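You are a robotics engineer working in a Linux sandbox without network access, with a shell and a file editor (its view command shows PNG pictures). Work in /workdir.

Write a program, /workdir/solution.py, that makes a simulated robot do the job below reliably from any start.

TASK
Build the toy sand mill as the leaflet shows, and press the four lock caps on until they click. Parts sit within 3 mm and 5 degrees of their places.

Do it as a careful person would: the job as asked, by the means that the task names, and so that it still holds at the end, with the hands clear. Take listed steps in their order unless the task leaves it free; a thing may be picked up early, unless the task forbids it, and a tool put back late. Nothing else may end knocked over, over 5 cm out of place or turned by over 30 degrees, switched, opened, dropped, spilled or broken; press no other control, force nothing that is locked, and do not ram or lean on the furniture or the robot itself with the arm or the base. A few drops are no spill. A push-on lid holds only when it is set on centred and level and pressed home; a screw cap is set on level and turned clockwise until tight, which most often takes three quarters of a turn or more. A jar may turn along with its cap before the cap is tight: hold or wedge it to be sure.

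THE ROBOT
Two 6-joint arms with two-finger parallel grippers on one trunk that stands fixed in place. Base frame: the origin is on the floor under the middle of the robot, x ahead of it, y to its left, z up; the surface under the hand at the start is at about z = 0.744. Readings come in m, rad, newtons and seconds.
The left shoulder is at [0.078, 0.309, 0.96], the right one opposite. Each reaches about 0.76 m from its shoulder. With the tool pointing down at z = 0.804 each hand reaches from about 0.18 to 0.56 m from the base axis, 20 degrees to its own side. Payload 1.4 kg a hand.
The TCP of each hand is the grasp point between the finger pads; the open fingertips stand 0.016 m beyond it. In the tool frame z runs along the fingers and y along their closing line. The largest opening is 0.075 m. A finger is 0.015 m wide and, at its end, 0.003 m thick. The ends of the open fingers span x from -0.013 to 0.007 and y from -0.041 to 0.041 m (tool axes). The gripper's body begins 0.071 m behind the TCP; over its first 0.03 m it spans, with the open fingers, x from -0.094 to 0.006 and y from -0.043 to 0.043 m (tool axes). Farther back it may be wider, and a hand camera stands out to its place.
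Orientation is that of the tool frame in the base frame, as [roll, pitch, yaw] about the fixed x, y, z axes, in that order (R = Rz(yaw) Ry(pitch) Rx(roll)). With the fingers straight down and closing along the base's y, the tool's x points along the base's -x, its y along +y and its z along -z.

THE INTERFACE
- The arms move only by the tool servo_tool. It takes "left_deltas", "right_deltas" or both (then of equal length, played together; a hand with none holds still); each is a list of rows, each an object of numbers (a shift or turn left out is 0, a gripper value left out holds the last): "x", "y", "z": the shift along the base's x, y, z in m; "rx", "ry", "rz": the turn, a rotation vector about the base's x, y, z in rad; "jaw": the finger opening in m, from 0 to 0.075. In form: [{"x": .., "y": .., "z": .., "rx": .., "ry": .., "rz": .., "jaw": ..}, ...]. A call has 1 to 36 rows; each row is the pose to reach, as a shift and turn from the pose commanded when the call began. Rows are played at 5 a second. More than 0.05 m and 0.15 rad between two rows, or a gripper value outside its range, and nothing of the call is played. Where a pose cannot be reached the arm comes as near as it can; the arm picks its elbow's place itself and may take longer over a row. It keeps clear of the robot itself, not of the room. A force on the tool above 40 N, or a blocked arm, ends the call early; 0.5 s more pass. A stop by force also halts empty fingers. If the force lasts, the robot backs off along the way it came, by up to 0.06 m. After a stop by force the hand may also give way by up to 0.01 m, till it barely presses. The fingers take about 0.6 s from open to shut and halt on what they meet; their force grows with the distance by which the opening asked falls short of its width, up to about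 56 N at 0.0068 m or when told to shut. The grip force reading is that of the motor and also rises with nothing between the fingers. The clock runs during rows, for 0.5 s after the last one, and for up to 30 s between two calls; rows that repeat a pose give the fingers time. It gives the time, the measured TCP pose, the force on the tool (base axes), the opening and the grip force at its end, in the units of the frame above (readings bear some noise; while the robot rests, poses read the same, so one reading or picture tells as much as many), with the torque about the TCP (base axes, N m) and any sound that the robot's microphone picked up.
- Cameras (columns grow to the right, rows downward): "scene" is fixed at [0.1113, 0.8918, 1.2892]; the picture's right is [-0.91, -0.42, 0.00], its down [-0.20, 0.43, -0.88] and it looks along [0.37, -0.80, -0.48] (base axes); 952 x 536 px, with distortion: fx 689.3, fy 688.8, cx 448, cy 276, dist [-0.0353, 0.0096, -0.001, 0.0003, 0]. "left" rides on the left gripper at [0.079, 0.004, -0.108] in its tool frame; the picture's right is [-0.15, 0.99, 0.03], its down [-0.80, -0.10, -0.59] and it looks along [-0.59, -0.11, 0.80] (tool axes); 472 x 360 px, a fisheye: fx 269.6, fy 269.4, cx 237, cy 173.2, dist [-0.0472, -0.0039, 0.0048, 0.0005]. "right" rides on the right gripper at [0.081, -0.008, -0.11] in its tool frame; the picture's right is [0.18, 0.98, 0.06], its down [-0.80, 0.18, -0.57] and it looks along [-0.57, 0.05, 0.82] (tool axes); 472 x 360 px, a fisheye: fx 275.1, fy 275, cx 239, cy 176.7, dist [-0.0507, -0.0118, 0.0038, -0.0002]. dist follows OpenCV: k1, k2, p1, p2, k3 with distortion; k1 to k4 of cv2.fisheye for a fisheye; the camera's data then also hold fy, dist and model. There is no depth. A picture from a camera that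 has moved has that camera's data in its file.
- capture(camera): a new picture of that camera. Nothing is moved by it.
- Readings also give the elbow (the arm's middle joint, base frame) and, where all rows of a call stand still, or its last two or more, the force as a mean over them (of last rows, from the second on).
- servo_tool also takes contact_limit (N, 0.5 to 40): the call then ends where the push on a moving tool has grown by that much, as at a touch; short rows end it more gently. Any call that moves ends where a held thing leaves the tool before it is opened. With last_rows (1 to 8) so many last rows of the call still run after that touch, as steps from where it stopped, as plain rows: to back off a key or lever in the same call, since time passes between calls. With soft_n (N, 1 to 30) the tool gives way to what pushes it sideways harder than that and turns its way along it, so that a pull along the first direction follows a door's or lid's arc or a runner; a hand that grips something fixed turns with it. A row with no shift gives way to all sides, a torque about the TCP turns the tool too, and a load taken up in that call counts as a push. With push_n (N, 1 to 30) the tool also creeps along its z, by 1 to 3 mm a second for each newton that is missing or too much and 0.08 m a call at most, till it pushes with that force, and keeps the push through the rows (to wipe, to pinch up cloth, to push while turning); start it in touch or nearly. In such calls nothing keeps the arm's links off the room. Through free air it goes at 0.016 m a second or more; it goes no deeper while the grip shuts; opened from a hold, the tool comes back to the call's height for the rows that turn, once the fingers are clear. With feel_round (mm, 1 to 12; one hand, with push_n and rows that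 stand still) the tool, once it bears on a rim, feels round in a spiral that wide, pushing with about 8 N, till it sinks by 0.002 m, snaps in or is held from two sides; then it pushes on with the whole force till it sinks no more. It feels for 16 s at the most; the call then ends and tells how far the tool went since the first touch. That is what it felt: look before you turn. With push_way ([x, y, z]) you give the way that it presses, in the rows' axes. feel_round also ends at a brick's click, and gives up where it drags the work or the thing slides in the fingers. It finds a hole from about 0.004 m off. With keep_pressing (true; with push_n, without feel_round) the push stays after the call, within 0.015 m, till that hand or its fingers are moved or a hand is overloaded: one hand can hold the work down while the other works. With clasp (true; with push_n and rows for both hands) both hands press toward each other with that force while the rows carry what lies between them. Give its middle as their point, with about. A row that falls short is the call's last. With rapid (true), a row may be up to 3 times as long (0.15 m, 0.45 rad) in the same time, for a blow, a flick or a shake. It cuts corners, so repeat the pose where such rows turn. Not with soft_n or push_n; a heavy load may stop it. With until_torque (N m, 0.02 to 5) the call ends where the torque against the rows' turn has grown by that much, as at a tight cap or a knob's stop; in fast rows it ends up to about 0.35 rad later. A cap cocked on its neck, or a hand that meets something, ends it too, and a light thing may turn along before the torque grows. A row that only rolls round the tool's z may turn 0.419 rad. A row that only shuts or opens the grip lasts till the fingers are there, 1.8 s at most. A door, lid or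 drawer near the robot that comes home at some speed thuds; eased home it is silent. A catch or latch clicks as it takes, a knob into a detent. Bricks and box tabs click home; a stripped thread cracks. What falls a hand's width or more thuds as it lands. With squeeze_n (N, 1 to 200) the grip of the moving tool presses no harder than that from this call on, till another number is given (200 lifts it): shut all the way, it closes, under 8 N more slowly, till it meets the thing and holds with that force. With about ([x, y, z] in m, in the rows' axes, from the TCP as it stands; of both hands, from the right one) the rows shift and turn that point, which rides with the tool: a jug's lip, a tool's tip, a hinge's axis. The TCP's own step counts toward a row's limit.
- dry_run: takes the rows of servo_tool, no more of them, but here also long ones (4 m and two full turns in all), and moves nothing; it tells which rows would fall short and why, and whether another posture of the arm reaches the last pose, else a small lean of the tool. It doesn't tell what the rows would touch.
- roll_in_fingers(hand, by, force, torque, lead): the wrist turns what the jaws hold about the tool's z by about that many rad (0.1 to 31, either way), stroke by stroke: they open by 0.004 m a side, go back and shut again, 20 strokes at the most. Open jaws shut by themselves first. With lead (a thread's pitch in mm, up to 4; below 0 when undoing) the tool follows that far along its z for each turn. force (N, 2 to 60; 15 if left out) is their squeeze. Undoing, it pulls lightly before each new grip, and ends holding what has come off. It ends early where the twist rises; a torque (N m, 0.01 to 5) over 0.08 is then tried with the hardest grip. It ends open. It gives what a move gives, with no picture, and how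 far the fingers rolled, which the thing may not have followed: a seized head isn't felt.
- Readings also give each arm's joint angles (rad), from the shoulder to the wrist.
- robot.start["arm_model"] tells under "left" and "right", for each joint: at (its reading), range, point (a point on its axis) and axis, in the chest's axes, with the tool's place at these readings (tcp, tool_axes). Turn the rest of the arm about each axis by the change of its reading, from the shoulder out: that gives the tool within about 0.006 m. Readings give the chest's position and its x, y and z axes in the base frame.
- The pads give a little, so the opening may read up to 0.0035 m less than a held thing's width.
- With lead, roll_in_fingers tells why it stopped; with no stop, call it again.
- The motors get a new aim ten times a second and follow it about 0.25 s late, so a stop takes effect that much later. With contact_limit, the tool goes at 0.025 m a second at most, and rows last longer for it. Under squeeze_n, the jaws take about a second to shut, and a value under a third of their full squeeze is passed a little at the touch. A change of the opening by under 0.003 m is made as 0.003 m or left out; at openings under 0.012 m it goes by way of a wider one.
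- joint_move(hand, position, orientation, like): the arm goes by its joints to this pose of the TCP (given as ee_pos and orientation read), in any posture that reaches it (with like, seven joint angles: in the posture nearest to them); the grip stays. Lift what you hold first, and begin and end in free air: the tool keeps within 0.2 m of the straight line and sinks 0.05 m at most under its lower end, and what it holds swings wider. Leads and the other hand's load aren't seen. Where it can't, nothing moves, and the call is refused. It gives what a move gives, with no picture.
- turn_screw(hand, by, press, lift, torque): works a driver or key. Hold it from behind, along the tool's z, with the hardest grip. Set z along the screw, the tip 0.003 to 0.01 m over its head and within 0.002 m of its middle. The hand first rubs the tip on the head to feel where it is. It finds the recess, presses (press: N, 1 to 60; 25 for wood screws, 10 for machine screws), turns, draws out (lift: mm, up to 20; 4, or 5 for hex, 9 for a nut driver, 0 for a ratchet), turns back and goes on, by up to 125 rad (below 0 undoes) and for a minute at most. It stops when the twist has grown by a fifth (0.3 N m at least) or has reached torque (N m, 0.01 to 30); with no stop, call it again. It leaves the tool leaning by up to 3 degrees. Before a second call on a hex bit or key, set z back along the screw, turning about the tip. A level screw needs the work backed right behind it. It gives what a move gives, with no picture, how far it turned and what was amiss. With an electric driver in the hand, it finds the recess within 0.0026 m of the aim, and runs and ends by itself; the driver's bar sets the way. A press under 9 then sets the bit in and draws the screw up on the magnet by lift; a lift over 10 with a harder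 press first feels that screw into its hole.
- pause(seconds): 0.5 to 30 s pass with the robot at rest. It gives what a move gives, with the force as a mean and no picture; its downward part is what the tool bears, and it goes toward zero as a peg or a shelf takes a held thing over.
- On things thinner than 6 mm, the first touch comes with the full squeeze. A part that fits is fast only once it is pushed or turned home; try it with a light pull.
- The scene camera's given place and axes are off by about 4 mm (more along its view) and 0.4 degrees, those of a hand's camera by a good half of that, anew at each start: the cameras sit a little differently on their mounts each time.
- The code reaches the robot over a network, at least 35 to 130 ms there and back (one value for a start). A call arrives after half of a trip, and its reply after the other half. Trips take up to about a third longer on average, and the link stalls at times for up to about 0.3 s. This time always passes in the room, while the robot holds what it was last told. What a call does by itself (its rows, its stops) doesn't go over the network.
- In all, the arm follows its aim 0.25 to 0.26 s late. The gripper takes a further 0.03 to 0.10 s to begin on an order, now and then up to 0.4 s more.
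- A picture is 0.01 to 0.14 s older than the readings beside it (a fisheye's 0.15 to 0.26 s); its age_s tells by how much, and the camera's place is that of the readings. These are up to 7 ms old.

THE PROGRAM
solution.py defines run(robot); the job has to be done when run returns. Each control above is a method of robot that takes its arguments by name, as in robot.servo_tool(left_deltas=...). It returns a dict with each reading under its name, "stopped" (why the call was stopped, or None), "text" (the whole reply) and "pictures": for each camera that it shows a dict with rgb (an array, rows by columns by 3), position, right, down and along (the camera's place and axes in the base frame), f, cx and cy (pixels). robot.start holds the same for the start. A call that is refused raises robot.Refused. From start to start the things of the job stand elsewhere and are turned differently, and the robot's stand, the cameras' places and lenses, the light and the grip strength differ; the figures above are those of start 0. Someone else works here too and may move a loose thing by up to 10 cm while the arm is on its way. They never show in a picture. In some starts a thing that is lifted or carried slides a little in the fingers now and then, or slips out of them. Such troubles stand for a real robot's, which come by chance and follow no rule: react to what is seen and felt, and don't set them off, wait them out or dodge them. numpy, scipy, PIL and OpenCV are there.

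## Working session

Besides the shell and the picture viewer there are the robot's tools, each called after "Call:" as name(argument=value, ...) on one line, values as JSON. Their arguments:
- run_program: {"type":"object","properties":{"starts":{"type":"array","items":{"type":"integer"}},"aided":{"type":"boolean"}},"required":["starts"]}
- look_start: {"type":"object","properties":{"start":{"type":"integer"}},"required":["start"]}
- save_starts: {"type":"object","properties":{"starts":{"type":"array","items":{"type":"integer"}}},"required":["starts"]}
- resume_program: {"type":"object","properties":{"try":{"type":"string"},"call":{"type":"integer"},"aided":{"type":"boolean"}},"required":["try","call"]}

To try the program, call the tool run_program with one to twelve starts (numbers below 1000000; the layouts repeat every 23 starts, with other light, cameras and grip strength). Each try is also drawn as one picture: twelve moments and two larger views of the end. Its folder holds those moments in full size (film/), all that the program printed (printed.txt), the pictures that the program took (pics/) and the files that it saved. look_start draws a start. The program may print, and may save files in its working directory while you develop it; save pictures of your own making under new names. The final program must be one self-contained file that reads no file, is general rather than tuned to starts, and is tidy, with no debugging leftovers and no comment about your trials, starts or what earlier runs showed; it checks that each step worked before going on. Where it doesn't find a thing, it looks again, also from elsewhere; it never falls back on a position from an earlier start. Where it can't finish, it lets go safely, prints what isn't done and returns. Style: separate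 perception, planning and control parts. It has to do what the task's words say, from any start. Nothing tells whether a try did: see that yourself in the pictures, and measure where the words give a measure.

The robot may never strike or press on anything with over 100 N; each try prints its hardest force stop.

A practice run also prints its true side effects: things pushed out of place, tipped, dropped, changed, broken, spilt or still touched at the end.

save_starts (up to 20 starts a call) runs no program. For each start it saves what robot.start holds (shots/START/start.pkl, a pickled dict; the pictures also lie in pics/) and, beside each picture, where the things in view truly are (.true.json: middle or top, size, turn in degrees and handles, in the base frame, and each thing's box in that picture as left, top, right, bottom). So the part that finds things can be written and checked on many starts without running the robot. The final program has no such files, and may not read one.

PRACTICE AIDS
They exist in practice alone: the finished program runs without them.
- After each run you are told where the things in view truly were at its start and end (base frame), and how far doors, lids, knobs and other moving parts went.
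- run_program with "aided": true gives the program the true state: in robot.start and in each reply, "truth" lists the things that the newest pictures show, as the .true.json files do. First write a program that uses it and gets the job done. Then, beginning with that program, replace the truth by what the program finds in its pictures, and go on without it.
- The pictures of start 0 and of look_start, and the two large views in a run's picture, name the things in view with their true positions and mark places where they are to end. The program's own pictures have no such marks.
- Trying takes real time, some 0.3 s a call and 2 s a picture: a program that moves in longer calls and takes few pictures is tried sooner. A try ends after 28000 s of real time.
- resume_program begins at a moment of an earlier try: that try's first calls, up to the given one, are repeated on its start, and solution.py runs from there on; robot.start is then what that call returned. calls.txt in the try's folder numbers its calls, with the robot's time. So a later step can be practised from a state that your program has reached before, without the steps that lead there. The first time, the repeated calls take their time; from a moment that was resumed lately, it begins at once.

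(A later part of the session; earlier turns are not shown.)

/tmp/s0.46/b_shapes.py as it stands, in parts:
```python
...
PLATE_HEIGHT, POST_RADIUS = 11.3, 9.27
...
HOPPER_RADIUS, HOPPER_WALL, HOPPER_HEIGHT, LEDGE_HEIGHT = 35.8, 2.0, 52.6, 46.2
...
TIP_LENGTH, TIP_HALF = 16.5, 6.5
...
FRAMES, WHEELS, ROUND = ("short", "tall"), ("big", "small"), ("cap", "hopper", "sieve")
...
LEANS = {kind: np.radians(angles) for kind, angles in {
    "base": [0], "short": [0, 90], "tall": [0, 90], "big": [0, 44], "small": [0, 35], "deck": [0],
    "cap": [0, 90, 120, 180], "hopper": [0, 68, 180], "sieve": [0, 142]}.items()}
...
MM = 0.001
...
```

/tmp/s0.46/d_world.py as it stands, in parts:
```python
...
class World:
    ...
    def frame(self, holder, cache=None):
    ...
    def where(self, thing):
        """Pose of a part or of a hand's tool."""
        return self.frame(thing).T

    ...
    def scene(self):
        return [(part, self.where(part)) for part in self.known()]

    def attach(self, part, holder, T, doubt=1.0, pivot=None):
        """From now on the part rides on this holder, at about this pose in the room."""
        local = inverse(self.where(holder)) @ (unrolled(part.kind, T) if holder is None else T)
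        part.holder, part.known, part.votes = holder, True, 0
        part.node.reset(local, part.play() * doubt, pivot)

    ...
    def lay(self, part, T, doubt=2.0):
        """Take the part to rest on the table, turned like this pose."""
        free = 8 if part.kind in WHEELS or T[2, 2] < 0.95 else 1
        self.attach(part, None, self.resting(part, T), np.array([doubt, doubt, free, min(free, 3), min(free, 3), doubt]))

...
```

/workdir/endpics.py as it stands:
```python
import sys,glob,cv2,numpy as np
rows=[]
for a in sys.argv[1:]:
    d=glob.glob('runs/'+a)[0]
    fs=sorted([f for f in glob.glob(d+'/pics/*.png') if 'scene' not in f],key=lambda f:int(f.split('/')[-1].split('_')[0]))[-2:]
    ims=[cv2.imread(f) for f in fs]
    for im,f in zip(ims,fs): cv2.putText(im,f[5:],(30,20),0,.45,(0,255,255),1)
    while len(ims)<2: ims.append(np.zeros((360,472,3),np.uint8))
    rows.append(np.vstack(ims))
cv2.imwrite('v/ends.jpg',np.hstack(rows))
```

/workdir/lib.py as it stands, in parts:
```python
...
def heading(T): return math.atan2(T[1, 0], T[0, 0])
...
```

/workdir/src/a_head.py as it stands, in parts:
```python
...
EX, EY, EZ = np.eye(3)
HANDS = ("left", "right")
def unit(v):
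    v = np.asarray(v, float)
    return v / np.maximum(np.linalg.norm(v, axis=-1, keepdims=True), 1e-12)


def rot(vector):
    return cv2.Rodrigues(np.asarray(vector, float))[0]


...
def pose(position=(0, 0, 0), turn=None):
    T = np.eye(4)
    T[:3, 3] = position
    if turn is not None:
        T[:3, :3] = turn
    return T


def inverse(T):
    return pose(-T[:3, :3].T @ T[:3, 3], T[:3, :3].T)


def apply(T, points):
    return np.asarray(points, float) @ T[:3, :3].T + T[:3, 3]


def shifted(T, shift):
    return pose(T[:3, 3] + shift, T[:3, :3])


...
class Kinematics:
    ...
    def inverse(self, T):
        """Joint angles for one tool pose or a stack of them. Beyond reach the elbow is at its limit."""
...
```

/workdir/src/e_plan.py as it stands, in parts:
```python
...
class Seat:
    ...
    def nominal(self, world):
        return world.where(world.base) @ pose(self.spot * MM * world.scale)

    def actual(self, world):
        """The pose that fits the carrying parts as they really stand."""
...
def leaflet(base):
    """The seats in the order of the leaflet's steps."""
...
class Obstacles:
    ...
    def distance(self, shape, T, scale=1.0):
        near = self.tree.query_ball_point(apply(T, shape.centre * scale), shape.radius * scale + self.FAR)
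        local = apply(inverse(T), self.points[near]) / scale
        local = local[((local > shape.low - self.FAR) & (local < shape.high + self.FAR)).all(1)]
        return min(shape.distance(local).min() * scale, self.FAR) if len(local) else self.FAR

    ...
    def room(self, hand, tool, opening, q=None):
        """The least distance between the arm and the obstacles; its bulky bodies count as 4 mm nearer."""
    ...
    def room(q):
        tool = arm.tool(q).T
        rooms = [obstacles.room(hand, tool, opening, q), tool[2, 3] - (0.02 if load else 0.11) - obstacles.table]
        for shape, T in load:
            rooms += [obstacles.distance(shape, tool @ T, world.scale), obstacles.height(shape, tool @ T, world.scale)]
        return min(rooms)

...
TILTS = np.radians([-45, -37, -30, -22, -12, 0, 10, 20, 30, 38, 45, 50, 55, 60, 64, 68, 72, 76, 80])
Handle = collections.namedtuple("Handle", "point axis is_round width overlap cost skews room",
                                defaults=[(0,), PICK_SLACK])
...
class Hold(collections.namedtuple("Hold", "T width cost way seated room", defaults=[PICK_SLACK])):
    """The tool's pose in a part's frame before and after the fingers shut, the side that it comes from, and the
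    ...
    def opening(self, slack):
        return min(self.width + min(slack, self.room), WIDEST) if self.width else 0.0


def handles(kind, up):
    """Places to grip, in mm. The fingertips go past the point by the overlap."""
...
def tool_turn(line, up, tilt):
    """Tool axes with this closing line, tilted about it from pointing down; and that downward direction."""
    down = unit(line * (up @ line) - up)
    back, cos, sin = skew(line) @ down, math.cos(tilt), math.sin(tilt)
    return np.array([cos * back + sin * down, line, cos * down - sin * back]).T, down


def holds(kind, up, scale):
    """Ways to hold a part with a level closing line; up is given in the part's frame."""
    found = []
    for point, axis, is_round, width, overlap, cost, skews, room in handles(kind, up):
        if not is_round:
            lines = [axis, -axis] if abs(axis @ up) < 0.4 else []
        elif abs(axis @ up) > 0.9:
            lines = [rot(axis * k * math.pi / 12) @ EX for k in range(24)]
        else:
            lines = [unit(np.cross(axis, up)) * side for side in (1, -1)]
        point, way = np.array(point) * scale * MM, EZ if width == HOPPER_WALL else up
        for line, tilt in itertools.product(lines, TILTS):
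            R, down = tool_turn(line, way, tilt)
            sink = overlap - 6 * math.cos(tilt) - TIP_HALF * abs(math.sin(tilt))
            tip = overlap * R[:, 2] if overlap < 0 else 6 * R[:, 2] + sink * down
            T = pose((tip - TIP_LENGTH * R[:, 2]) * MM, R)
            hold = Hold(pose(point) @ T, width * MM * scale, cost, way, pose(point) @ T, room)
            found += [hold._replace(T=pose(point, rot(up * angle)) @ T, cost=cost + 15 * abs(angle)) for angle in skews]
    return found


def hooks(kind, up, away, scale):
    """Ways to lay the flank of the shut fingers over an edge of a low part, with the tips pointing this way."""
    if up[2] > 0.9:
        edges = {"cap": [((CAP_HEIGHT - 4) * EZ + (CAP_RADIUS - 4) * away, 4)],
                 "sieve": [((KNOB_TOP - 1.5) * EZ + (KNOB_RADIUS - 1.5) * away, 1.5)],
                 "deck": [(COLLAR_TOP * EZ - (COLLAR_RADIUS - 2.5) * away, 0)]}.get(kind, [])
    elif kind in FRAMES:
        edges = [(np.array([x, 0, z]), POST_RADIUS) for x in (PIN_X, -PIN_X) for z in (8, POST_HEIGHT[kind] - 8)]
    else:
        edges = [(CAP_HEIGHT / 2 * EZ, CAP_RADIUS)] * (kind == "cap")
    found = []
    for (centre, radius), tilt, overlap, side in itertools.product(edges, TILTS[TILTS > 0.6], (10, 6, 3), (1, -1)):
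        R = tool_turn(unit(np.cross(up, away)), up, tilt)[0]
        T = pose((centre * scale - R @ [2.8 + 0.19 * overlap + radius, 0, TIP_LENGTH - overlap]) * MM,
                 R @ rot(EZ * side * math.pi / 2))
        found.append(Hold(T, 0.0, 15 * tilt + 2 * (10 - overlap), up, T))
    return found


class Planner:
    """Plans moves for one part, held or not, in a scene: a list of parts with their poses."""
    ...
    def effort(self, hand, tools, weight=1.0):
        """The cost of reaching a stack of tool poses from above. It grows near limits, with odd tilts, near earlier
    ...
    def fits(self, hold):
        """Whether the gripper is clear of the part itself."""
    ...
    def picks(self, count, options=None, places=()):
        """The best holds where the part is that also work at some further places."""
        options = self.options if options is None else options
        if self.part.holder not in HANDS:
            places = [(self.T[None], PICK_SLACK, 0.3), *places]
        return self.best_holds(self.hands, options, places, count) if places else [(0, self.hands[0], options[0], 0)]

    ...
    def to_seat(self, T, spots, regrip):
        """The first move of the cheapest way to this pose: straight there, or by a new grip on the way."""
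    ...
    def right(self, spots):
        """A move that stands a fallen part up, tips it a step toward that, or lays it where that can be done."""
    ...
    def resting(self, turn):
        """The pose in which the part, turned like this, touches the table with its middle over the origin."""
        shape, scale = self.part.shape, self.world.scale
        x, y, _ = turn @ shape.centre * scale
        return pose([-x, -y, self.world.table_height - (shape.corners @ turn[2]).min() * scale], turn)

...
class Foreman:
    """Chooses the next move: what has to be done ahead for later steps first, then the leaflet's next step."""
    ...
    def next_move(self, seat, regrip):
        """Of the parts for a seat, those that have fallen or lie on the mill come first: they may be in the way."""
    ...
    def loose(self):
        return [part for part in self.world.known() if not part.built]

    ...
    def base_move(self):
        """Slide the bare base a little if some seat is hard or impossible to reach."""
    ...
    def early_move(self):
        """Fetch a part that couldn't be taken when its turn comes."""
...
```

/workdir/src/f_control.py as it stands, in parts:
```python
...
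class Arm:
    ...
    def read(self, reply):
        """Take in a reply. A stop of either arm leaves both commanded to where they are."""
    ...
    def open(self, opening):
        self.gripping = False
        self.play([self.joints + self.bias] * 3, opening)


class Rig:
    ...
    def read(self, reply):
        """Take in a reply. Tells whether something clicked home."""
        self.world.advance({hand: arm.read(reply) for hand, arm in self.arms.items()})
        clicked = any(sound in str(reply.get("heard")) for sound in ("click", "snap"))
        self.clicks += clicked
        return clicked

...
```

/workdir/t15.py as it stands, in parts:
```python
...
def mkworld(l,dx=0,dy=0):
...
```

```bash
cd /workdir && python3 endpics.py 054_start251 054_start261 055_start264 055_start265 && cp v/ends.jpg v/ends_a.jpg && python3 - <<'E'
import cv2,numpy as np
d='/workdir/runs/055_start262/pics/'
cv2.imwrite('/workdir/v/s262.jpg',np.vstack([np.hstack([cv2.resize(cv2.imread(d+n+'.png'),None,fx=1.6,fy=1.6) for n in r]) for r in (['315_left','318_left'],['321_left','324_left'])]))
E
sed -n '40,391p' solution.py
```

```text
def inverse(T):
    return pose(-T[:3, :3].T @ T[:3, 3], T[:3, :3].T)


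def apply(T, points):
    return np.asarray(points, float) @ T[:3, :3].T + T[:3, 3]


def shifted(T, shift):
    return pose(T[:3, 3] + shift, T[:3, :3])


def difference(A, B):
    """Shift and turn, in the outer frame's axes, that take pose B to pose A."""
    return np.r_[A[:3, 3] - B[:3, 3], rotvec(A[:3, :3] @ B[:3, :3].T)]


def apart(A, B):
    """The distance between two poses; a turn counts as the way it takes at a part's size."""
    return np.linalg.norm(difference(A, B) * [1, 1, 1, 0.05, 0.05, 0.05])


def moved(T, step):
    return pose(T[:3, 3] + step[:3], rot(step[3:6]) @ T[:3, :3])


def skew(v):
    return np.array([[0, -v[2], v[1]], [v[2], 0, -v[0]], [-v[1], v[0], 0]])


def adjoint(T):
    """Takes a twist (velocity at the origin, turn) from the pose's frame to the outer frame."""
    A = np.zeros((6, 6))
    A[:3, :3] = A[3:, 3:] = T[:3, :3]
    A[:3, 3:] = skew(T[:3, 3]) @ T[:3, :3]
    return A


def turning(a, b):
    """The shortest turn that takes direction a to direction b."""
    axis = np.cross(a, b)
    return rot(unit(axis) * math.atan2(np.linalg.norm(axis), np.dot(a, b)))


def read_pose(reply, hand):
    return pose(reply[hand + "_ee_pos"], Rotation.from_euler("xyz", reply[hand + "_orientation"]).as_matrix())


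def wrap(angle, period=2 * math.pi):
    return (angle + period / 2) % period - period / 2


class Kinematics:
    """Closed-form model of one arm. Joints: yaw, shoulder, elbow, wrist pitch, wrist swing, roll."""

    OFFSET, UPPER, FORE, FORE_BEND, WRIST = 0.02, 0.264, 0.2523, -0.24, 0.0743
    TCP = np.array([0.044, 0.0, 0.166])
    LOW = np.array([-1.9, -1.0, 0.45, -1.535, -1.535, -2.059])
    HIGH = np.array([1.9, 2.059, 2.9, 1.535, 1.535, 2.059])
    # The elbow bends, and shoulder and wrist make up for it, so that a stretched arm's tool hardly moves.
    FOLD = np.array([0, -0.49, 1, -0.51, 0, 0])

    def __init__(self, hand, start):
        self.hand = hand
        axis_point = start["arm_model"][hand]["point"][0]
        self.origin = np.array([axis_point[0], axis_point[1], round(start["chest position"][2], 3)])

    def joints(self, reply):
        """The joint angles that fit both the joint readings and the finer reading of the tool's pose."""
        q, s = reply[self.hand + "_joint angles"], -1 if self.hand == "left" else 1
        q = np.array([s * q[0], q[1], q[3], q[4], s * (q[5] - math.pi / 2), s * q[6]])
        weights = np.array([12, 12, 12, 2, 2, 2])
        J, error = self.jacobian(q) * weights[:, None], difference(read_pose(reply, self.hand), self.forward(q))
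        return q + np.linalg.solve(J.T @ J + np.eye(6), J.T @ (error * weights))

    def readings(self, q):
        """These joint angles as the robot counts them."""
        s = -1 if self.hand == "left" else 1
        return np.array([s * q[0], q[1], 0, q[2], q[3], s * q[4] + math.pi / 2, s * q[5]]).tolist()

    def chain(self, q):
        """Tool pose, and a point on and the direction of each joint's axis."""
        yaw = rot(EZ * q[0])
        out, side = yaw[:, 0], yaw[:, 1]
        along = lambda angle: out * math.sin(angle) + EZ * math.cos(angle)
        shoulder = self.origin + self.OFFSET * out
        elbow = shoulder + self.UPPER * along(q[1])
        wrist = elbow + self.FORE * along(q[1] + q[2] + self.FORE_BEND)
        pitch = q[1] + q[2] + q[3]
        centre = wrist + self.WRIST * along(pitch)
        pitched = yaw @ rot(EY * pitch)
        tool = pitched @ rot(EX * q[4]) @ rot(EZ * q[5])
        points = np.array([self.origin, shoulder, elbow, wrist, centre, centre])
        axes = np.array([EZ, side, side, side, pitched[:, 0], tool[:, 2]])
        return pose(centre + tool @ self.TCP, tool), points, axes

    def limbs(self, q):
        """Kinds and poses of the arm's bodies from the shoulder to the wrist."""
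        _, points, axes = self.chain(q)
        ways = np.vstack([np.diff(points[1:5], axis=0), -axes[4]])
        return [(kind, pose(point, turning(EZ, way)))
                for kind, point, way in zip(("link", "link", "wrist", "motor"), points[1:], ways)]

    def forward(self, q):
        return self.chain(q)[0]

    def jacobian(self, q, point=(0, 0, 0)):
        """Slopes of the shift of a point on the tool, and of the tool's turn."""
        T, points, axes = self.chain(q)
        return np.vstack([np.cross(axes, apply(T, point) - points).T, axes.T])

    def inverse(self, T):
        """Joint angles for one tool pose or a stack of them. Beyond reach the elbow is at its limit."""
        R = T[..., :3, :3]
        x, y, z = np.moveaxis(T[..., :3, 3] - R @ self.TCP - self.origin, -1, 0)
        yaw = np.arctan2(y, x)
        cos, sin = np.cos(yaw)[..., None], np.sin(yaw)[..., None]
        out, side = cos * R[..., 0, :] + sin * R[..., 1, :], cos * R[..., 1, :] - sin * R[..., 0, :]
        swing, roll = -np.arcsin(np.clip(side[..., 2], -1, 1)), np.arctan2(side[..., 0], side[..., 1])
        pitch = np.arctan2(out[..., 2], R[..., 2, 2]) % (2 * math.pi)
        r, h = np.hypot(x, y) - self.OFFSET - self.WRIST * np.sin(pitch), z - self.WRIST * np.cos(pitch)
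        cos_bend = (r * r + h * h - self.UPPER ** 2 - self.FORE ** 2) / (2 * self.UPPER * self.FORE)
        bend = np.arccos(np.clip(cos_bend, -1, math.cos(self.LOW[2] + self.FORE_BEND)))
        shoulder = np.arctan2(r, h) - np.arctan2(self.FORE * np.sin(bend), self.UPPER + self.FORE * np.cos(bend))
        elbow = bend - self.FORE_BEND
        return np.stack([yaw, shoulder, elbow, pitch - shoulder - elbow, swing, roll], -1)

    def slack(self, q):
        """Distance in rad to the nearest joint limit."""
        return np.minimum(q - self.LOW, self.HIGH - q).min(-1)

    def limited(self, q):
        return np.clip(q + max(self.LOW[2] - q[2], 0) * self.FOLD, self.LOW, self.HIGH)

    def nearest(self, T, margin=0.05):
        """Joint angles that put the tool at this pose, leaning it as little as the joints' limits ask for."""
        side = unit(np.cross(EZ, T[:3, 3] - self.origin))
        q, lean = self.inverse(T), 0.0
        for step in (0.03, 0.001) if self.slack(q) < margin else ():
            leans = np.array(sorted(lean + step * np.arange(-30, 31), key=abs))
            poses = np.tile(T, (len(leans), 1, 1))
            poses[:, :3, :3] = Rotation.from_rotvec(np.outer(leans, side)).as_matrix() @ T[:3, :3]
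            options = self.inverse(poses)
            best = np.minimum(self.slack(options), margin).argmax()
            q, lean = options[best], leans[best]
        return self.limited(q)


# ======================================================================================
# Shapes of the parts and of the robot (mm; the kit's true scale is measured at run time)
# ======================================================================================

PIN_X, PIN_Y, PIN_RADIUS, PIN_HEIGHT = 38.27, 34.45, 4.88, 13.5
PLATE_HEIGHT, POST_RADIUS = 11.3, 9.27
POST_HEIGHT = {"short": 55.6, "tall": 83.7}
BAR_TOP = {"short": 37.0, "tall": 47.5}
PADDLE_RADIUS, DRUM_RADIUS = {"big": 36.1, "small": 26.6}, {"big": 29.55, "small": 20.5}
DRUM_HALF, AXLE_RADIUS = 16.15, 3.9
DECK_THICKNESS, DECK_SINK, COLLAR_RADIUS, COLLAR_TOP = 5.0, 1.3, 23.6, 21.0
HOPPER_RADIUS, HOPPER_WALL, HOPPER_HEIGHT, LEDGE_HEIGHT = 35.8, 2.0, 52.6, 46.2
SPOUT_RADIUS, SPOUT_HEIGHT = 18.5, 10.2
SIEVE_RADIUS, KNOB_RADIUS, KNOB_TOP, CAP_RADIUS, CAP_HEIGHT = 32.67, 7.8, 22.4, 9.08, 15.2
TIP_LENGTH, TIP_HALF = 16.5, 6.5
BEAM_FRONT, BEAM_HALF, BEAM_FOOT, BEAM_TOP = 160, 440, 780, 860
KIT = {"base": 1, "tall": 2, "short": 2, "hopper": 1, "sieve": 1, "big": 1, "small": 1, "deck": 1, "cap": 4}
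NAMES = {"base": "mill base", "short": "short side frame", "tall": "tall side frame", "big": "big paddle wheel",
         "small": "small paddle wheel", "deck": "top deck", "cap": "lock cap", "hopper": "sand hopper",
         "sieve": "hopper sieve"}
FRAMES, WHEELS, ROUND = ("short", "tall"), ("big", "small"), ("cap", "hopper", "sieve")
PINNED = FRAMES + ("deck", "cap")
LEANS = {kind: np.radians(angles) for kind, angles in {
    "base": [0], "short": [0, 90], "tall": [0, 90], "big": [0, 44], "small": [0, 35], "deck": [0],
    "cap": [0, 90, 120, 180], "hopper": [0, 68, 180], "sieve": [0, 142]}.items()}
CORNERS = [(1, 1), (1, -1), (-1, -1), (-1, 1)]
MM = 0.001


def lean_of(kind, T):
    """How far a part at this pose leans from the way it stands in the mill."""
    return math.asin(min(abs(T[2, 1]), 1)) if kind in WHEELS else math.acos(np.clip(T[2, 2], -1, 1))


def symmetries(kind):
    count = 24 if kind in ROUND else 2
    return np.array([pose(turn=rot(EZ * 2 * math.pi * k / count)) for k in range(count)])


def unrolled(kind, T):
    """Of the poses in which a wheel looks the same, the most upright one. Other parts keep their pose."""
    rolls = np.radians(np.arange(0, 360 if kind in WHEELS else 1, 45))
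    return max((T @ pose(turn=rot(EY * roll)) for roll in rolls), key=lambda twin: twin[2, 2])


class Piece:
    """A convex solid, given by its corners."""

    def __init__(self, corners, edged):
        self.corners = np.asarray(corners, float) * MM
        self.centre = (self.corners.min(0) + self.corners.max(0)) / 2
        self.radius = np.linalg.norm(self.corners - self.centre, axis=1).max()
        self.planes = np.unique(ConvexHull(self.corners).equations.round(7), axis=0)
        self.edged = edged

    def distance(self, points):
        return (points @ self.planes[:, :3].T + self.planes[:, 3]).max(1)


class Shape:
    """A union of convex pieces. Pictures are searched for the outlines of the edged pieces and for the marks:
    level loops, each with the depth of the wall below it."""

    def __init__(self, edged=(), plain=(), marks=()):
        self.pieces = [Piece(p, True) for p in edged] + [Piece(p, False) for p in plain]
        self.marks = [(loop * MM, wall * MM) for loop, wall in marks]
        self.corners = np.vstack([p.corners for p in self.pieces])
        self.low, self.high = self.corners.min(0), self.corners.max(0)
        self.centre = (self.low + self.high) / 2
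        self.radius = np.linalg.norm(self.corners - self.centre, axis=1).max()

    def distance(self, points):
        return np.min([piece.distance(points) for piece in self.pieces], axis=0)

    @functools.lru_cache(maxsize=None)
    def spread(self, count, depth):
        """Well spread points that lie at least that deep inside."""
        points = np.random.default_rng(0).uniform(self.low, self.high, (12000, 3))
        points = np.vstack([points, self.corners])
        distance = self.distance(points)
        points = points[distance <= max(-depth, 0.6 * distance.min()) + 1e-6]
        gaps, chosen = np.linalg.norm(points - self.centre, axis=1) + 0.01, []
        for _ in range(count):
            chosen.append(points[gaps.argmax()])
            gaps = np.minimum(gaps, np.linalg.norm(points - chosen[-1], axis=1))
        return np.array(chosen)

    def skin(self):
        """Points on the surface, about 4 mm apart."""
        points = [self.corners]
        for piece in self.pieces:
            for triangle in piece.corners[ConvexHull(piece.corners).simplices]:
                n = int(np.linalg.norm(triangle - triangle[[1, 2, 0]], axis=1).max() / 0.004) + 1
                points.append(np.array([(i, j, n - i - j) for i in range(n + 1)
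                                        for j in range(n + 1 - i)]) @ triangle / n)
        points = np.vstack(points)
        points = points[self.distance(points) > -0.0003]
        return points[np.unique((points / 0.004).round(), axis=0, return_index=True)[1]]


def circle(radius, count, x=0.0, y=0.0):
    angle = np.arange(count) * 2 * math.pi / count
    radius = radius * (1 + (math.pi / count) ** 2 / 3)
    return np.c_[x + radius * np.cos(angle), y + radius * np.sin(angle)]


def level(outline, z):
    return np.c_[outline, np.full(len(outline), float(z))]


def lathe(profile, count, x=0.0, y=0.0):
    return np.vstack([level(circle(r, count, x, y), z) for r, z in profile])


def domed(radius, foot, top, fillet):
    return [(radius, foot)] + [(radius - fillet * (1 - math.cos(a)), top - fillet * (1 - math.sin(a)))
                               for a in np.radians([0, 30, 60, 90])]


def box(x, y, z):
    return np.array(list(itertools.product(x, y, z)), float)


def pin(x, y, foot):
    return lathe(domed(PIN_RADIUS, foot, foot + PIN_HEIGHT, 3.25), 12, x, y)


def base_shape():
    def rim(inset, z):
        angle = np.radians(np.arange(0, 91, 11.25))
        corner = np.c_[61.6 + (29 - inset) * np.cos(angle), 33.9 + (29 - inset) * np.sin(angle)]
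        return level(np.vstack([corner * signs for signs in CORNERS]), z)
    plate = np.vstack([rim(1.35, 0), rim(0, 1.2), rim(0, PLATE_HEIGHT - 1.75), rim(1.75, PLATE_HEIGHT)])
    return Shape([plate] + [pin(i * PIN_X, j * PIN_Y, PLATE_HEIGHT) for i, j in CORNERS])


def frame_shape(kind):
    top, bar = POST_HEIGHT[kind], BAR_TOP[kind]
    horn = [(4.65, 0), (4.65, 7.2), (7.2, 11.8), (12.6, 11.8), (18.9, 0)]
    pieces = [box((-31, 31), (-4.75, 4.75), (bar - 14.9, bar))]
    for side in (1, -1):
        pieces += [lathe([(POST_RADIUS, 0), (POST_RADIUS, top - 1.6), (POST_RADIUS - 1.6, top)], 20, side * PIN_X),
                   pin(side * PIN_X, 0, top),
                   np.array([(side * x, y, bar + z) for y in (-4.75, 4.75) for x, z in horn])]
    return Shape(pieces)


def wheel_shape(kind):
    rollers = [(DRUM_RADIUS[kind], DRUM_HALF, 28), (6.55, 28.25, 14), (AXLE_RADIUS, 44.75, 12)]
    paddle = box((-PADDLE_RADIUS[kind], PADDLE_RADIUS[kind]), (-DRUM_HALF, DRUM_HALF), (-1.4, 1.4))
    return Shape([lathe([(r, -half), (r, half)], count)[:, [0, 2, 1]] for r, half, count in rollers]
                 + [paddle @ rot(EY * math.radians(22.5 + 45 * k)).T for k in range(4)])


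def deck_shape():
    holes = [(level(circle(4.53, 14, i * PIN_X, j * PIN_Y), DECK_THICKNESS), 0) for i, j in CORNERS]
    edge = level(np.array(CORNERS) * [52.2, 48.14], DECK_THICKNESS)
    return Shape(plain=[np.vstack([edge, edge * [1, 1, 0]]),
                        lathe([(COLLAR_RADIUS, DECK_THICKNESS), (COLLAR_RADIUS, COLLAR_TOP)], 28)],
                 marks=holes + [(edge, DECK_THICKNESS)])


def hopper_shape():
    outer, inner = circle(HOPPER_RADIUS, 24), circle(HOPPER_RADIUS - HOPPER_WALL, 24)
    sectors = [np.vstack([outer[[k - 1, k]], inner[[k - 1, k]]]) for k in range(24)]
    rim = [np.vstack([level(sector, 43.5), level(sector, HOPPER_HEIGHT)]) for sector in sectors]
    funnel = lathe([(20.5, SPOUT_HEIGHT), (HOPPER_RADIUS - 0.2, 43.5), (HOPPER_RADIUS - 0.2, LEDGE_HEIGHT)], 24)
    return Shape(rim + [lathe([(SPOUT_RADIUS, 0), (SPOUT_RADIUS, SPOUT_HEIGHT)], 24)], [funnel])


def finger_shape(side):
    """In tool axes, with the pad's face at y = 0."""
    tip = [(5.9, -0.1, 16.5), (5.9, 2.8, 16.5), (-7.2, -0.1, 16.5), (-7.2, 2.8, 16.5), (5.55, 8.1, -12),
           (5.55, 1.4, -55), (5.55, 15, -55), (-50, 1.4, -35), (-50, 12, -35), (-50, 1.4, -55), (-50, 15, -55)]
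    root = [(5.5, 8, -12), (-20, 8, -12), (5.5, 27, -50), (5.5, 27, -58), (5.5, 1, -58), (-50, 1, -35),
            (-95, 1, -52), (-95, 1, -58), (-95, 25, -58), (-95, 25, -52)]
    return Shape([np.array(tip) * [1, side, 1]], [np.array(root) * [1, side, 1]])


SHAPES = {
    "base": base_shape(), "deck": deck_shape(), "hopper": hopper_shape(),
    "short": frame_shape("short"), "tall": frame_shape("tall"),
    "big": wheel_shape("big"), "small": wheel_shape("small"),
    "sieve": Shape([lathe([(SIEVE_RADIUS, 0), (SIEVE_RADIUS, 2.3)], 32),
                    lathe([(KNOB_RADIUS, 2.3), (KNOB_RADIUS, KNOB_TOP - 1.5), (KNOB_RADIUS - 1.5, KNOB_TOP)], 16)]),
    "cap": Shape([lathe(domed(CAP_RADIUS, 0, CAP_HEIGHT, 4.0), 20)]),
    "finger+": finger_shape(1), "finger-": finger_shape(-1),
    "palm": Shape(plain=[box((-94, 7), (-46, 46), (-86, -55)), lathe([(32, -86), (32, -200)], 10, -44),
                         box((-84, -70), (-15, 15), (-110, -86))]),
    "bracket": Shape(plain=[box((-15, 75), (-12, 12), (-128, -114)), box((70, 100), (-22, 22), (-136, -105))]),
    "link": Shape(plain=[lathe([(45, -30), (45, 290)], 8)]),
    "wrist": Shape(plain=[lathe([(48, -40), (48, 105)], 8)]),
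    "motor": Shape(plain=[lathe([(33, 0), (33, 92)], 10)]),
    "beam": Shape(plain=[box((0, BEAM_FRONT + 6), (-BEAM_HALF, BEAM_HALF), (BEAM_FOOT, BEAM_TOP + 4))]),
}
# How the sieve can rest in the hopper: on the ledge, with some play, or cocked with one side on the rim.
SIEVE_RESTS = ([pose(MM * spot) for spot in level(np.vstack([(0, 0), circle(0.8, 6)]), LEDGE_HEIGHT)]
               + [pose(MM * spot, rot(0.11 * unit(np.cross(spot, EZ))))
                  for spot in level(circle(1.8, 12), LEDGE_HEIGHT + 3.2)])


# ======================================================================================
```

View /workdir/v/ends_a.jpg

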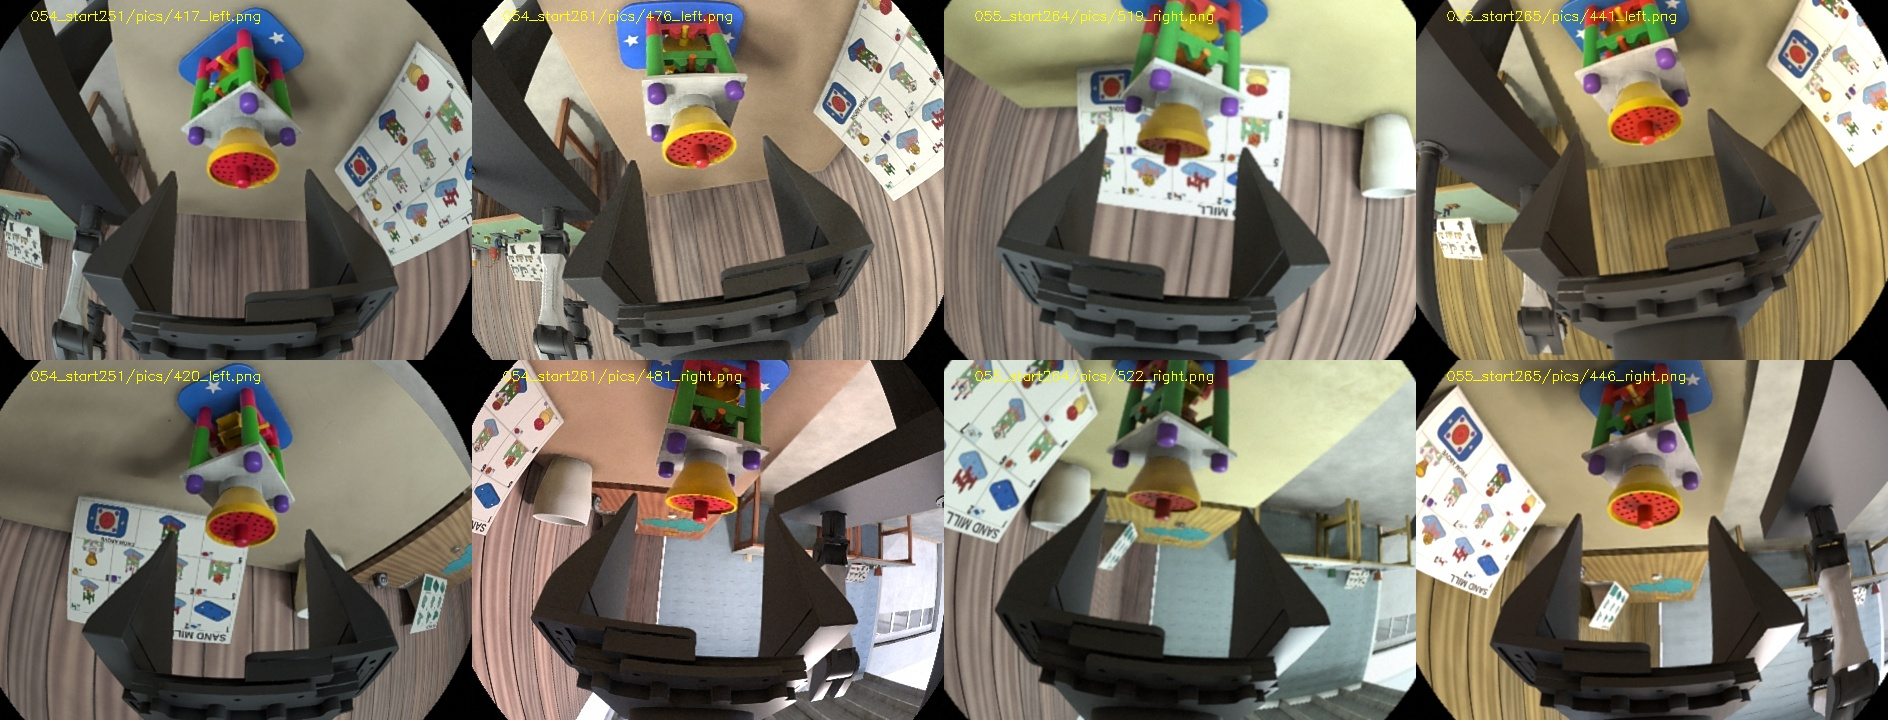

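View /workdir/v/s262.jpg

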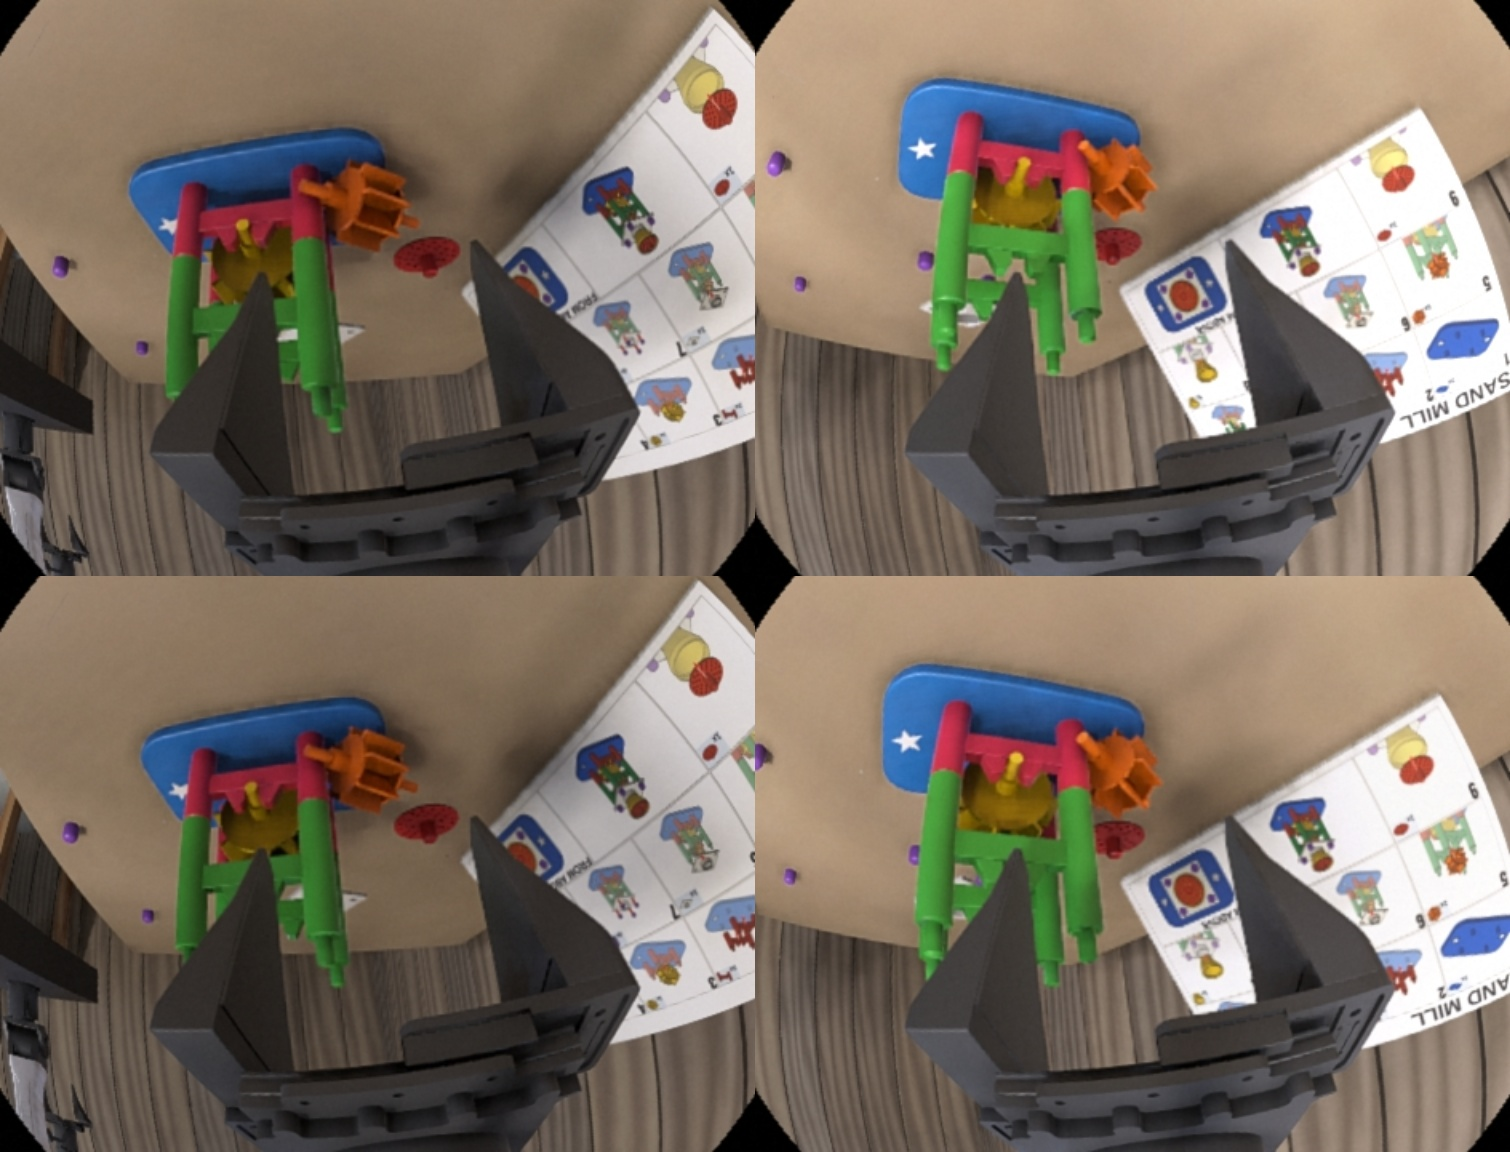

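```bash
cd /workdir && nproc; ls t1[0-9][0-9].py | tail -5; grep -l "NONE\|no hold" t*.py | head -20; cat > t110.py <<'E'
from t15 import *
def staged(l,kind):
    """World of layout l with the mill built up to the first seat of this kind."""
    w,spots=mkworld(l);seats=leaflet(w.base);F=Foreman(w,seats,spots)
    m=F.base_move()
    if m: w.lay(w.base,m.goal)
    for seat in seats:
        p=[p for p in F.loose() if p.kind==seat.kind][0]
        if seat.kind==kind: return w,spots,seats,F,seat,p
        w.attach(p,w.base,seat.nominal(w));p.built=True;seat.part=p
if __name__=='__main__':
    w,spots,seats,F,seat,p=staged(262%23,'small')
    B=w.where(w.base);print(B[:3,3],np.degrees(heading(B)))
    Bt=pose([0.504,0.051,0.753-0.0123],rot(EZ*np.radians(12)))
    T=B@inverse(Bt)@pose([0.57,0.092,0.777],rot(EZ*np.radians(-116)))
    w.lay(p,T);P=Planner(w,p,w.scene())
    print(P.others.distance(p.shape,T,w.scale),P.picks(1),F.next_move(seat,False))
    for hand in HANDS:
        e=P.effort(hand,T@np.array([h.T for h in P.options]),0.3)
        for h,c in zip(P.options,e):
            if c<np.inf and P.fits(h):
                t=T@h.T
                r=[min(P.others.room(hand,shifted(t,l*EZ),h.opening(s)) for l in (0.004,0.022,0.045))*1000 for s in (0.02,0.012)]
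                if r[1]>-6: print(hand,'w %.0f cost %.0f eff %.1f tilt %.0f'%(h.width*1000,h.cost,c,np.degrees(np.arctan2(-t[2,0],-t[2,2]))),np.round(r,1))
E
python3 t110.py
```

```text
2
t112.py
t113.py
t114.py
t115.py
t116.py
t111.py
t15.py
t29.py
[0.503  0.052  0.7407] 11.0
0.0002703924825952759 [] None
left w 8 cost 14 eff 0.9 tilt 55 [-2.9 -2. ]
left w 8 cost 14 eff 1.2 tilt 60 [-2.1 -1.4]
left w 8 cost 14 eff 1.4 tilt 64 [-2.  -1.2]
```

```bash
cd /workdir && cat t111.py | head -50; ls src; grep -n "def lay" -A14 src/d_world.py; grep -n "def resting" -A10 src/d_world.py; ls src/x_*
```

```text
from t15 import *
np.set_printoptions(precision=1,suppress=True,linewidth=200)
samples=[]
for d in sorted(glob.glob('runs/02[34]*')+glob.glob('runs/033*')):
    ck=sorted(glob.glob(d+'/ck/*.pkl'),key=lambda f:int(f.split('/')[-1][:-4]))
    if len(ck)<4: continue
    w=load_case(ck[3]).world
    for h in HANDS:
        a=w.arms[h];samples.append((d[5:],h,w.x[a.terms].copy(),w.x[a.shift].copy()))
W={l:mkworld(l)[0] for l in (11,17,16)}
def far(w,kind): return max((p for p in w.parts if p.kind==kind),key=lambda p:min(np.linalg.norm((w.where(p)[:3,3]-w.arms[h].kin.origin)[:2]) for h in HANDS))
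for n,h,t,s in samples:
    out=[]
    for L in (0.36,0.45):
        Kinematics.LOW[2]=L
        for l,k in ((11,'short'),(17,'cap'),(16,'deck')):
            w=W[l];a=w.arms['right'];w.x[a.terms]=t;w.x[a.shift]=s
            p=far(w,k);P=Planner(w,p,[(w.base,w.where(w.base))]);P.hands=['right']
            pk=P.picks(1);dr=P.drag() if not pk else None
            out.append('%5.1f'%pk[0][0] if pk else '~%4.1f'%dr.cost if dr else ' NONE')
    print(n,h[0],s*1000,t[:6]*1000,' '.join(out),flush=True)
a_head.py
b_shapes.py
b_shapes_dev.py
c_vis_dev.py
c_vision.py
d_world.py
e0.py
e1.py
e2.py
e3.py
e_plan.py
f_control.py
g_task.py
h_run.py
x_dbg.py
x_drop.py
x_log.py
x_run.py
x_sync.py
250:    def lay(self, part, T, doubt=2.0):
251-        """Take the part to rest on the table, turned like this pose."""
252-        free = 8 if part.kind in WHEELS or T[2, 2] < 0.95 else 1
253-        self.attach(part, None, self.resting(part, T), np.array([doubt, doubt, free, min(free, 3), min(free, 3), doubt]))
254-
255-    def discover(self, part, T):
256-        """Take in a lost part's pose, turned as near to its last one as its symmetry allows. It may be propped up."""
257-        T = min(T @ symmetries(part.kind), key=lambda twin: apart(twin, self.where(part)))
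258-        if apart(self.resting(part, T), T) < 0.001 and np.abs(LEANS[part.kind] - lean_of(part.kind, T)).min() < 0.001:
259-            self.lay(part, T)
260-        else:
261-            self.attach(part, None, T, 2.0)
262-            part.node.loosen([0, 0, 0.002, 0.06, 0.06, 0])
263-
264-    def suppose(self, part, T):
246:    def resting(self, part, T):
247-        """This pose, lowered or raised until the part touches the table."""
248-        return shifted(T, EZ * (self.table_height - apply(T, part.shape.corners * self.scale)[:, 2].min()))
249-
250-    def lay(self, part, T, doubt=2.0):
251-        """Take the part to rest on the table, turned like this pose."""
252-        free = 8 if part.kind in WHEELS or T[2, 2] < 0.95 else 1
253-        self.attach(part, None, self.resting(part, T), np.array([doubt, doubt, free, min(free, 3), min(free, 3), doubt]))
254-
255-    def discover(self, part, T):
256-        """Take in a lost part's pose, turned as near to its last one as its symmetry allows. It may be propped up."""
--
639:    def resting_matches(self, part, lean, enough):
640-        """Matches of a part that rests on the table with this lean, until one has a large enough share."""
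641-        matches = []
642-
643-        def try_out(poses):
644-            for T in poses:
645-                if all(match.share <= enough for match in matches):
646-                    matches.extend(filter(None, [self.refine(part.kind, T, self.ON_TABLE)]))
647-
648-        last = self.world.resting(part, self.world.where(part))
649-        try_out(self.candidates(part.kind, lean, 6) + [last] * int(abs(lean_of(part.kind, last) - lean) < 0.03))
src/x_dbg.py
src/x_drop.py
src/x_log.py
src/x_run.py
src/x_sync.py
```

```bash
cd /workdir && cat src/x_drop.py src/x_sync.py; sed -i 's/w.lay(p,T);P=/w.attach(p,None,T,2.0);P=/' t110.py && python3 t110.py && cat > t120.py <<'E'
from t110 import *
def cases(kind,n,seed=0,R=0.14):
    rng=np.random.default_rng(seed)
    for l in range(23):
        w,spots,seats,F,seat,p=staged(l,kind);B=w.where(w.base)
        for k in range(6):
            m=F.early_move()
            if m is None: break
            w.lay(m.part,m.goal)
        P=Planner(w,p,w.scene());made=0
        for _ in range(400):
            if made>=n: break
            leans=LEANS[kind];lean=leans[0] if rng.random()<(0.7 if kind in WHEELS else 0.3) or len(leans)==1 else rng.choice(leans[1:]) if kind!='cap' else leans[1]
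            xy=rng.normal(0,0.07,2)
            if np.hypot(*xy)>R: continue
            T=shifted(P.resting(rot(EZ*rng.uniform(0,6.3))@rot(EX*lean)),np.r_[B[:2,3]+xy,0])
            if P.others.distance(p.shape,T,w.scale)<0:
                T=shifted(T,EZ*(PLATE_HEIGHT*MM*w.scale+0.0003));c=apply(inverse(B)@T,p.shape.centre)
                if abs(c[0])>0.088 or abs(c[1])>0.06 or P.others.distance(p.shape,T,w.scale)<0: continue
            w.attach(p,None,T,2.0);F.helped.clear();made+=1
            yield l,w,spots,seats,F,seat,p,xy,lean
if __name__=='__main__':
  for kind in sys.argv[2:]:
    tot=bad=nopick=0;t=time.time();out=[]
    for l,w,spots,seats,F,seat,p,xy,lean in cases(kind,int(sys.argv[1])):
        P=Planner(w,p,w.scene());pk=P.picks(1);tot+=1
        m=(P.to_seat(seat.actual(w),spots,False) if P.upright else P.right(spots)) if pk else None
        if m is None:
            m=F.early_move()
            if m is None: bad+=1;nopick+=not pk;out.append('%d:%.0f,%.0f,l%.0f%s'%(l,*xy*1000,np.degrees(lean),'P'*bool(pk)))
    print(kind,tot,'bad',bad,'nopick',nopick,'%.0fs'%(time.time()-t),' '.join(out),flush=True)
E
(timeout 550 python3 t120.py 3 small tall hopper short > o1.txt &  timeout 550 python3 t120.py 3 cap big sieve deck > o2.txt; wait); cat o1.txt o2.txt
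```

```text
_follow = Arm.follow
def follow_and_drop(self, path, jaw=None, free=True):
    rig = self.rig; path = list(path)
    if not hasattr(rig, 'rng'): rig.rng = np.random.default_rng(int(abs(rig.robot.start['left_force'][0] * 1e3 + rig.robot.start['pictures']['scene']['f'] * 1e4))); rig.drops = 0
    held = rig.world.held(self.hand)
    if self.gripping and held and len(path) > 14 and rig.drops < 4 and rig.rng.random() < 0.25:
        rig.drops += 1; k = int(rig.rng.integers(3, 14))
        _follow(self, path[:k], jaw, free); self.open(self.gap + 0.012); self.grip()
        dbg('SETBACK FORCED DROP', self.tool[:3, 3] * 1000)
        raise Setback('forced drop')
    _follow(self, path, jaw, free)
Arm.follow = follow_and_drop
def run(robot):
    global DBG
    DBG = open('dbg.txt','w')
    robot=Logged(robot)
    robot.start=dict(robot.start,pictures={c:robot.capture(camera=c)['pictures'][c] for c in ('scene','left','right')})
    b=Builder(robot);arm=b.rig.arms['right'];kin=arm.kin;F=kin.FOLD;W=np.eye(6)[3]
    def unlock(arm):
        n=robot.n;e=arm.joints[2];b.attempt(arm.unlock);print(arm.hand,'%.2f -> %.2f'%(e,arm.joints[2]),robot.n-n,arm.tool[:3,3]*1000)
    unlock(arm)
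    for hand in HANDS[::-1]:
      arm=b.rig.arms[hand]
      for k in range(6):
        y=(.3-.15*k)*(1 if hand=='right' else -1)
        lim=arm.kin.limited;arm.kin.limited=lambda q:q
        for j in range(5):
            q=np.array([y,.9,.26,1.2,0.1*k,0]);arm.jump(q)
            try: arm.play([q-W*.13*i+F*.07*max(i-7,0) for i in range(12)])
            except Setback: pass
            if arm.joints[2]<.15:break
        try: arm.play([np.array([y,1.2,.5+.1*k,.4,0.1*k,0])])
        except Setback as e: print('  ',e)
        arm.kin.limited=lim
        unlock(arm)
[0.503  0.052  0.7407] 11.0
0.0002703924825952759 [] None
left w 8 cost 14 eff 0.9 tilt 55 [-2.9 -2. ]
left w 8 cost 14 eff 1.2 tilt 60 [-2.1 -1.4]
left w 8 cost 14 eff 1.4 tilt 64 [-2.  -1.2]
small 69 bad 6 nopick 5 125s 0:96,-47,l0 4:76,-4,l35 11:89,-14,l35P 14:120,-44,l35 17:83,21,l0 17:75,26,l35
tall 69 bad 2 nopick 2 126s 2:118,44,l90 16:44,70,l90
hopper 69 bad 5 nopick 5 281s 4:118,44,l68 5:123,-34,l68 10:84,-9,l180 13:83,47,l68 20:-117,69,l68
cap 69 bad 32 nopick 29 221s 0:-9,45,l90 0:-89,-44,l90 1:-85,-0,l90P 2:28,30,l90 3:-44,-26,l90 3:44,41,l90 4:118,-20,l90 4:69,-12,l90 5:27,-41,l90 5:59,5,l90 7:24,30,l90 7:22,-25,l0 9:64,26,l90 9:25,-33,l0 10:76,-4,l90 10:56,-33,l90 11:-1,-39,l90 11:-11,-33,l90 12:14,-27,l90 14:58,84,l90 15:-10,-44,l90 15:-18,-32,l90 15:72,12,l90 16:29,-26,l90 17:25,-24,l0 18:-26,15,l0 19:-27,-57,l90P 19:-42,66,l90P 20:9,-56,l90 21:-34,-15,l90 21:31,-25,l0 22:-53,13,l0
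big 69 bad 0 nopick 0 109s 
```

```bash
cd /workdir && rm -rf src2 && cp -r src src2 && python3 - <<'E'
f='/workdir/src2/e_plan.py';s=open(f).read()
a=s[s.index('def holds(kind, up, scale):'):s.index('def hooks(kind')]
b='''def closing_lines(axis, is_round, up):
    """The lines along which the fingers can shut on a handle, with their costs: level ones are much preferred."""
    steepness = abs(axis @ up)
    if not is_round:
        return [(side * axis, SLANT_COST * (steepness >= 0.4)) for side in (1, -1) if steepness < 0.75]
    if steepness > 0.9:
        return [(rot(axis * k * math.pi / 12) @ EX, 0) for k in range(24)]
    return [(rot(axis * slant) @ unit(np.cross(axis, up)) * side, SLANT_COST * bool(slant))
            for slant in SLANTS for side in (1, -1)]


def holds(kind, up, scale):
    """Ways to hold a part; up is given in the part's frame."""
    found = []
    for point, axis, is_round, width, overlap, cost, skews, room in handles(kind, up):
        point, way = np.array(point) * scale * MM, EZ if width == HOPPER_WALL else up
        for (line, extra), tilt in itertools.product(closing_lines(axis, is_round, up), TILTS):
            R, down = tool_turn(line, way, tilt)
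            sink = overlap - 6 * math.cos(tilt) - TIP_HALF * abs(math.sin(tilt))
            tip = overlap * R[:, 2] if overlap < 0 else 6 * R[:, 2] + sink * down
            T = pose((tip - TIP_LENGTH * R[:, 2]) * MM, R)
            hold = Hold(pose(point) @ T, width * MM * scale, cost + extra, way, pose(point) @ T, room)
            found += [hold._replace(T=pose(point, rot(up * angle)) @ T, cost=hold.cost + 15 * abs(angle))
                      for angle in skews]
    return found


'''
s=s.replace(a,b).replace('Handle = collections','SLANTS, SLANT_COST = (0, 0.35, -0.35, 0.7, -0.7), 20\nHandle = collections',1)
open(f,'w').write(s)
E
sed -i 's/print(P.others.distance/print(w.where(p)[:3,3],P.others.distance/; s/P.picks(1),F.next_move(seat,False))/[x[0] for x in P.picks(1)],(lambda m:m and desc(m,T))(F.next_move(seat,False)))/; s/r\[1\]>-6/r[1]>0/' t110.py; SRC=src2 python3 t110.py
export SRC=src2; (timeout 550 python3 t120.py 3 small tall  > o1.txt &  timeout 550 python3 t120.py 3 cap > o2.txt; wait); cat o1.txt o2.txt
```

```text
[0.503  0.052  0.7407] 11.0
[0.5697 0.0918 0.777 ] 0.0002703924825952759 [np.float64(10.630572107528394)] sm:L20p34>(14)
left w 8 cost 28 eff 0.6 tilt 30 [1.5 1.5]
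left w 8 cost 34 eff 0.4 tilt 20 [14.6 14.6]
small 69 bad 4 nopick 3 145s 4:76,-4,l35 11:89,-14,l35P 14:120,-44,l35 17:75,26,l35
tall 69 bad 1 nopick 1 137s 2:118,44,l90
cap 69 bad 31 nopick 29 259s 0:-9,45,l90 0:-89,-44,l90 2:28,30,l90 3:-44,-26,l90 3:44,41,l90 4:118,-20,l90 4:69,-12,l90 5:27,-41,l90 5:59,5,l90 7:24,30,l90 7:22,-25,l0 9:64,26,l90 9:25,-33,l0 10:76,-4,l90 10:56,-33,l90 11:-1,-39,l90 11:-11,-33,l90 12:14,-27,l90 14:58,84,l90 15:-10,-44,l90 15:-18,-32,l90 15:72,12,l90 16:29,-26,l90 17:25,-24,l0 18:-26,15,l0 19:-27,-57,l90P 19:-42,66,l90P 20:9,-56,l90 21:-34,-15,l90 21:31,-25,l0 22:-53,13,l0
```

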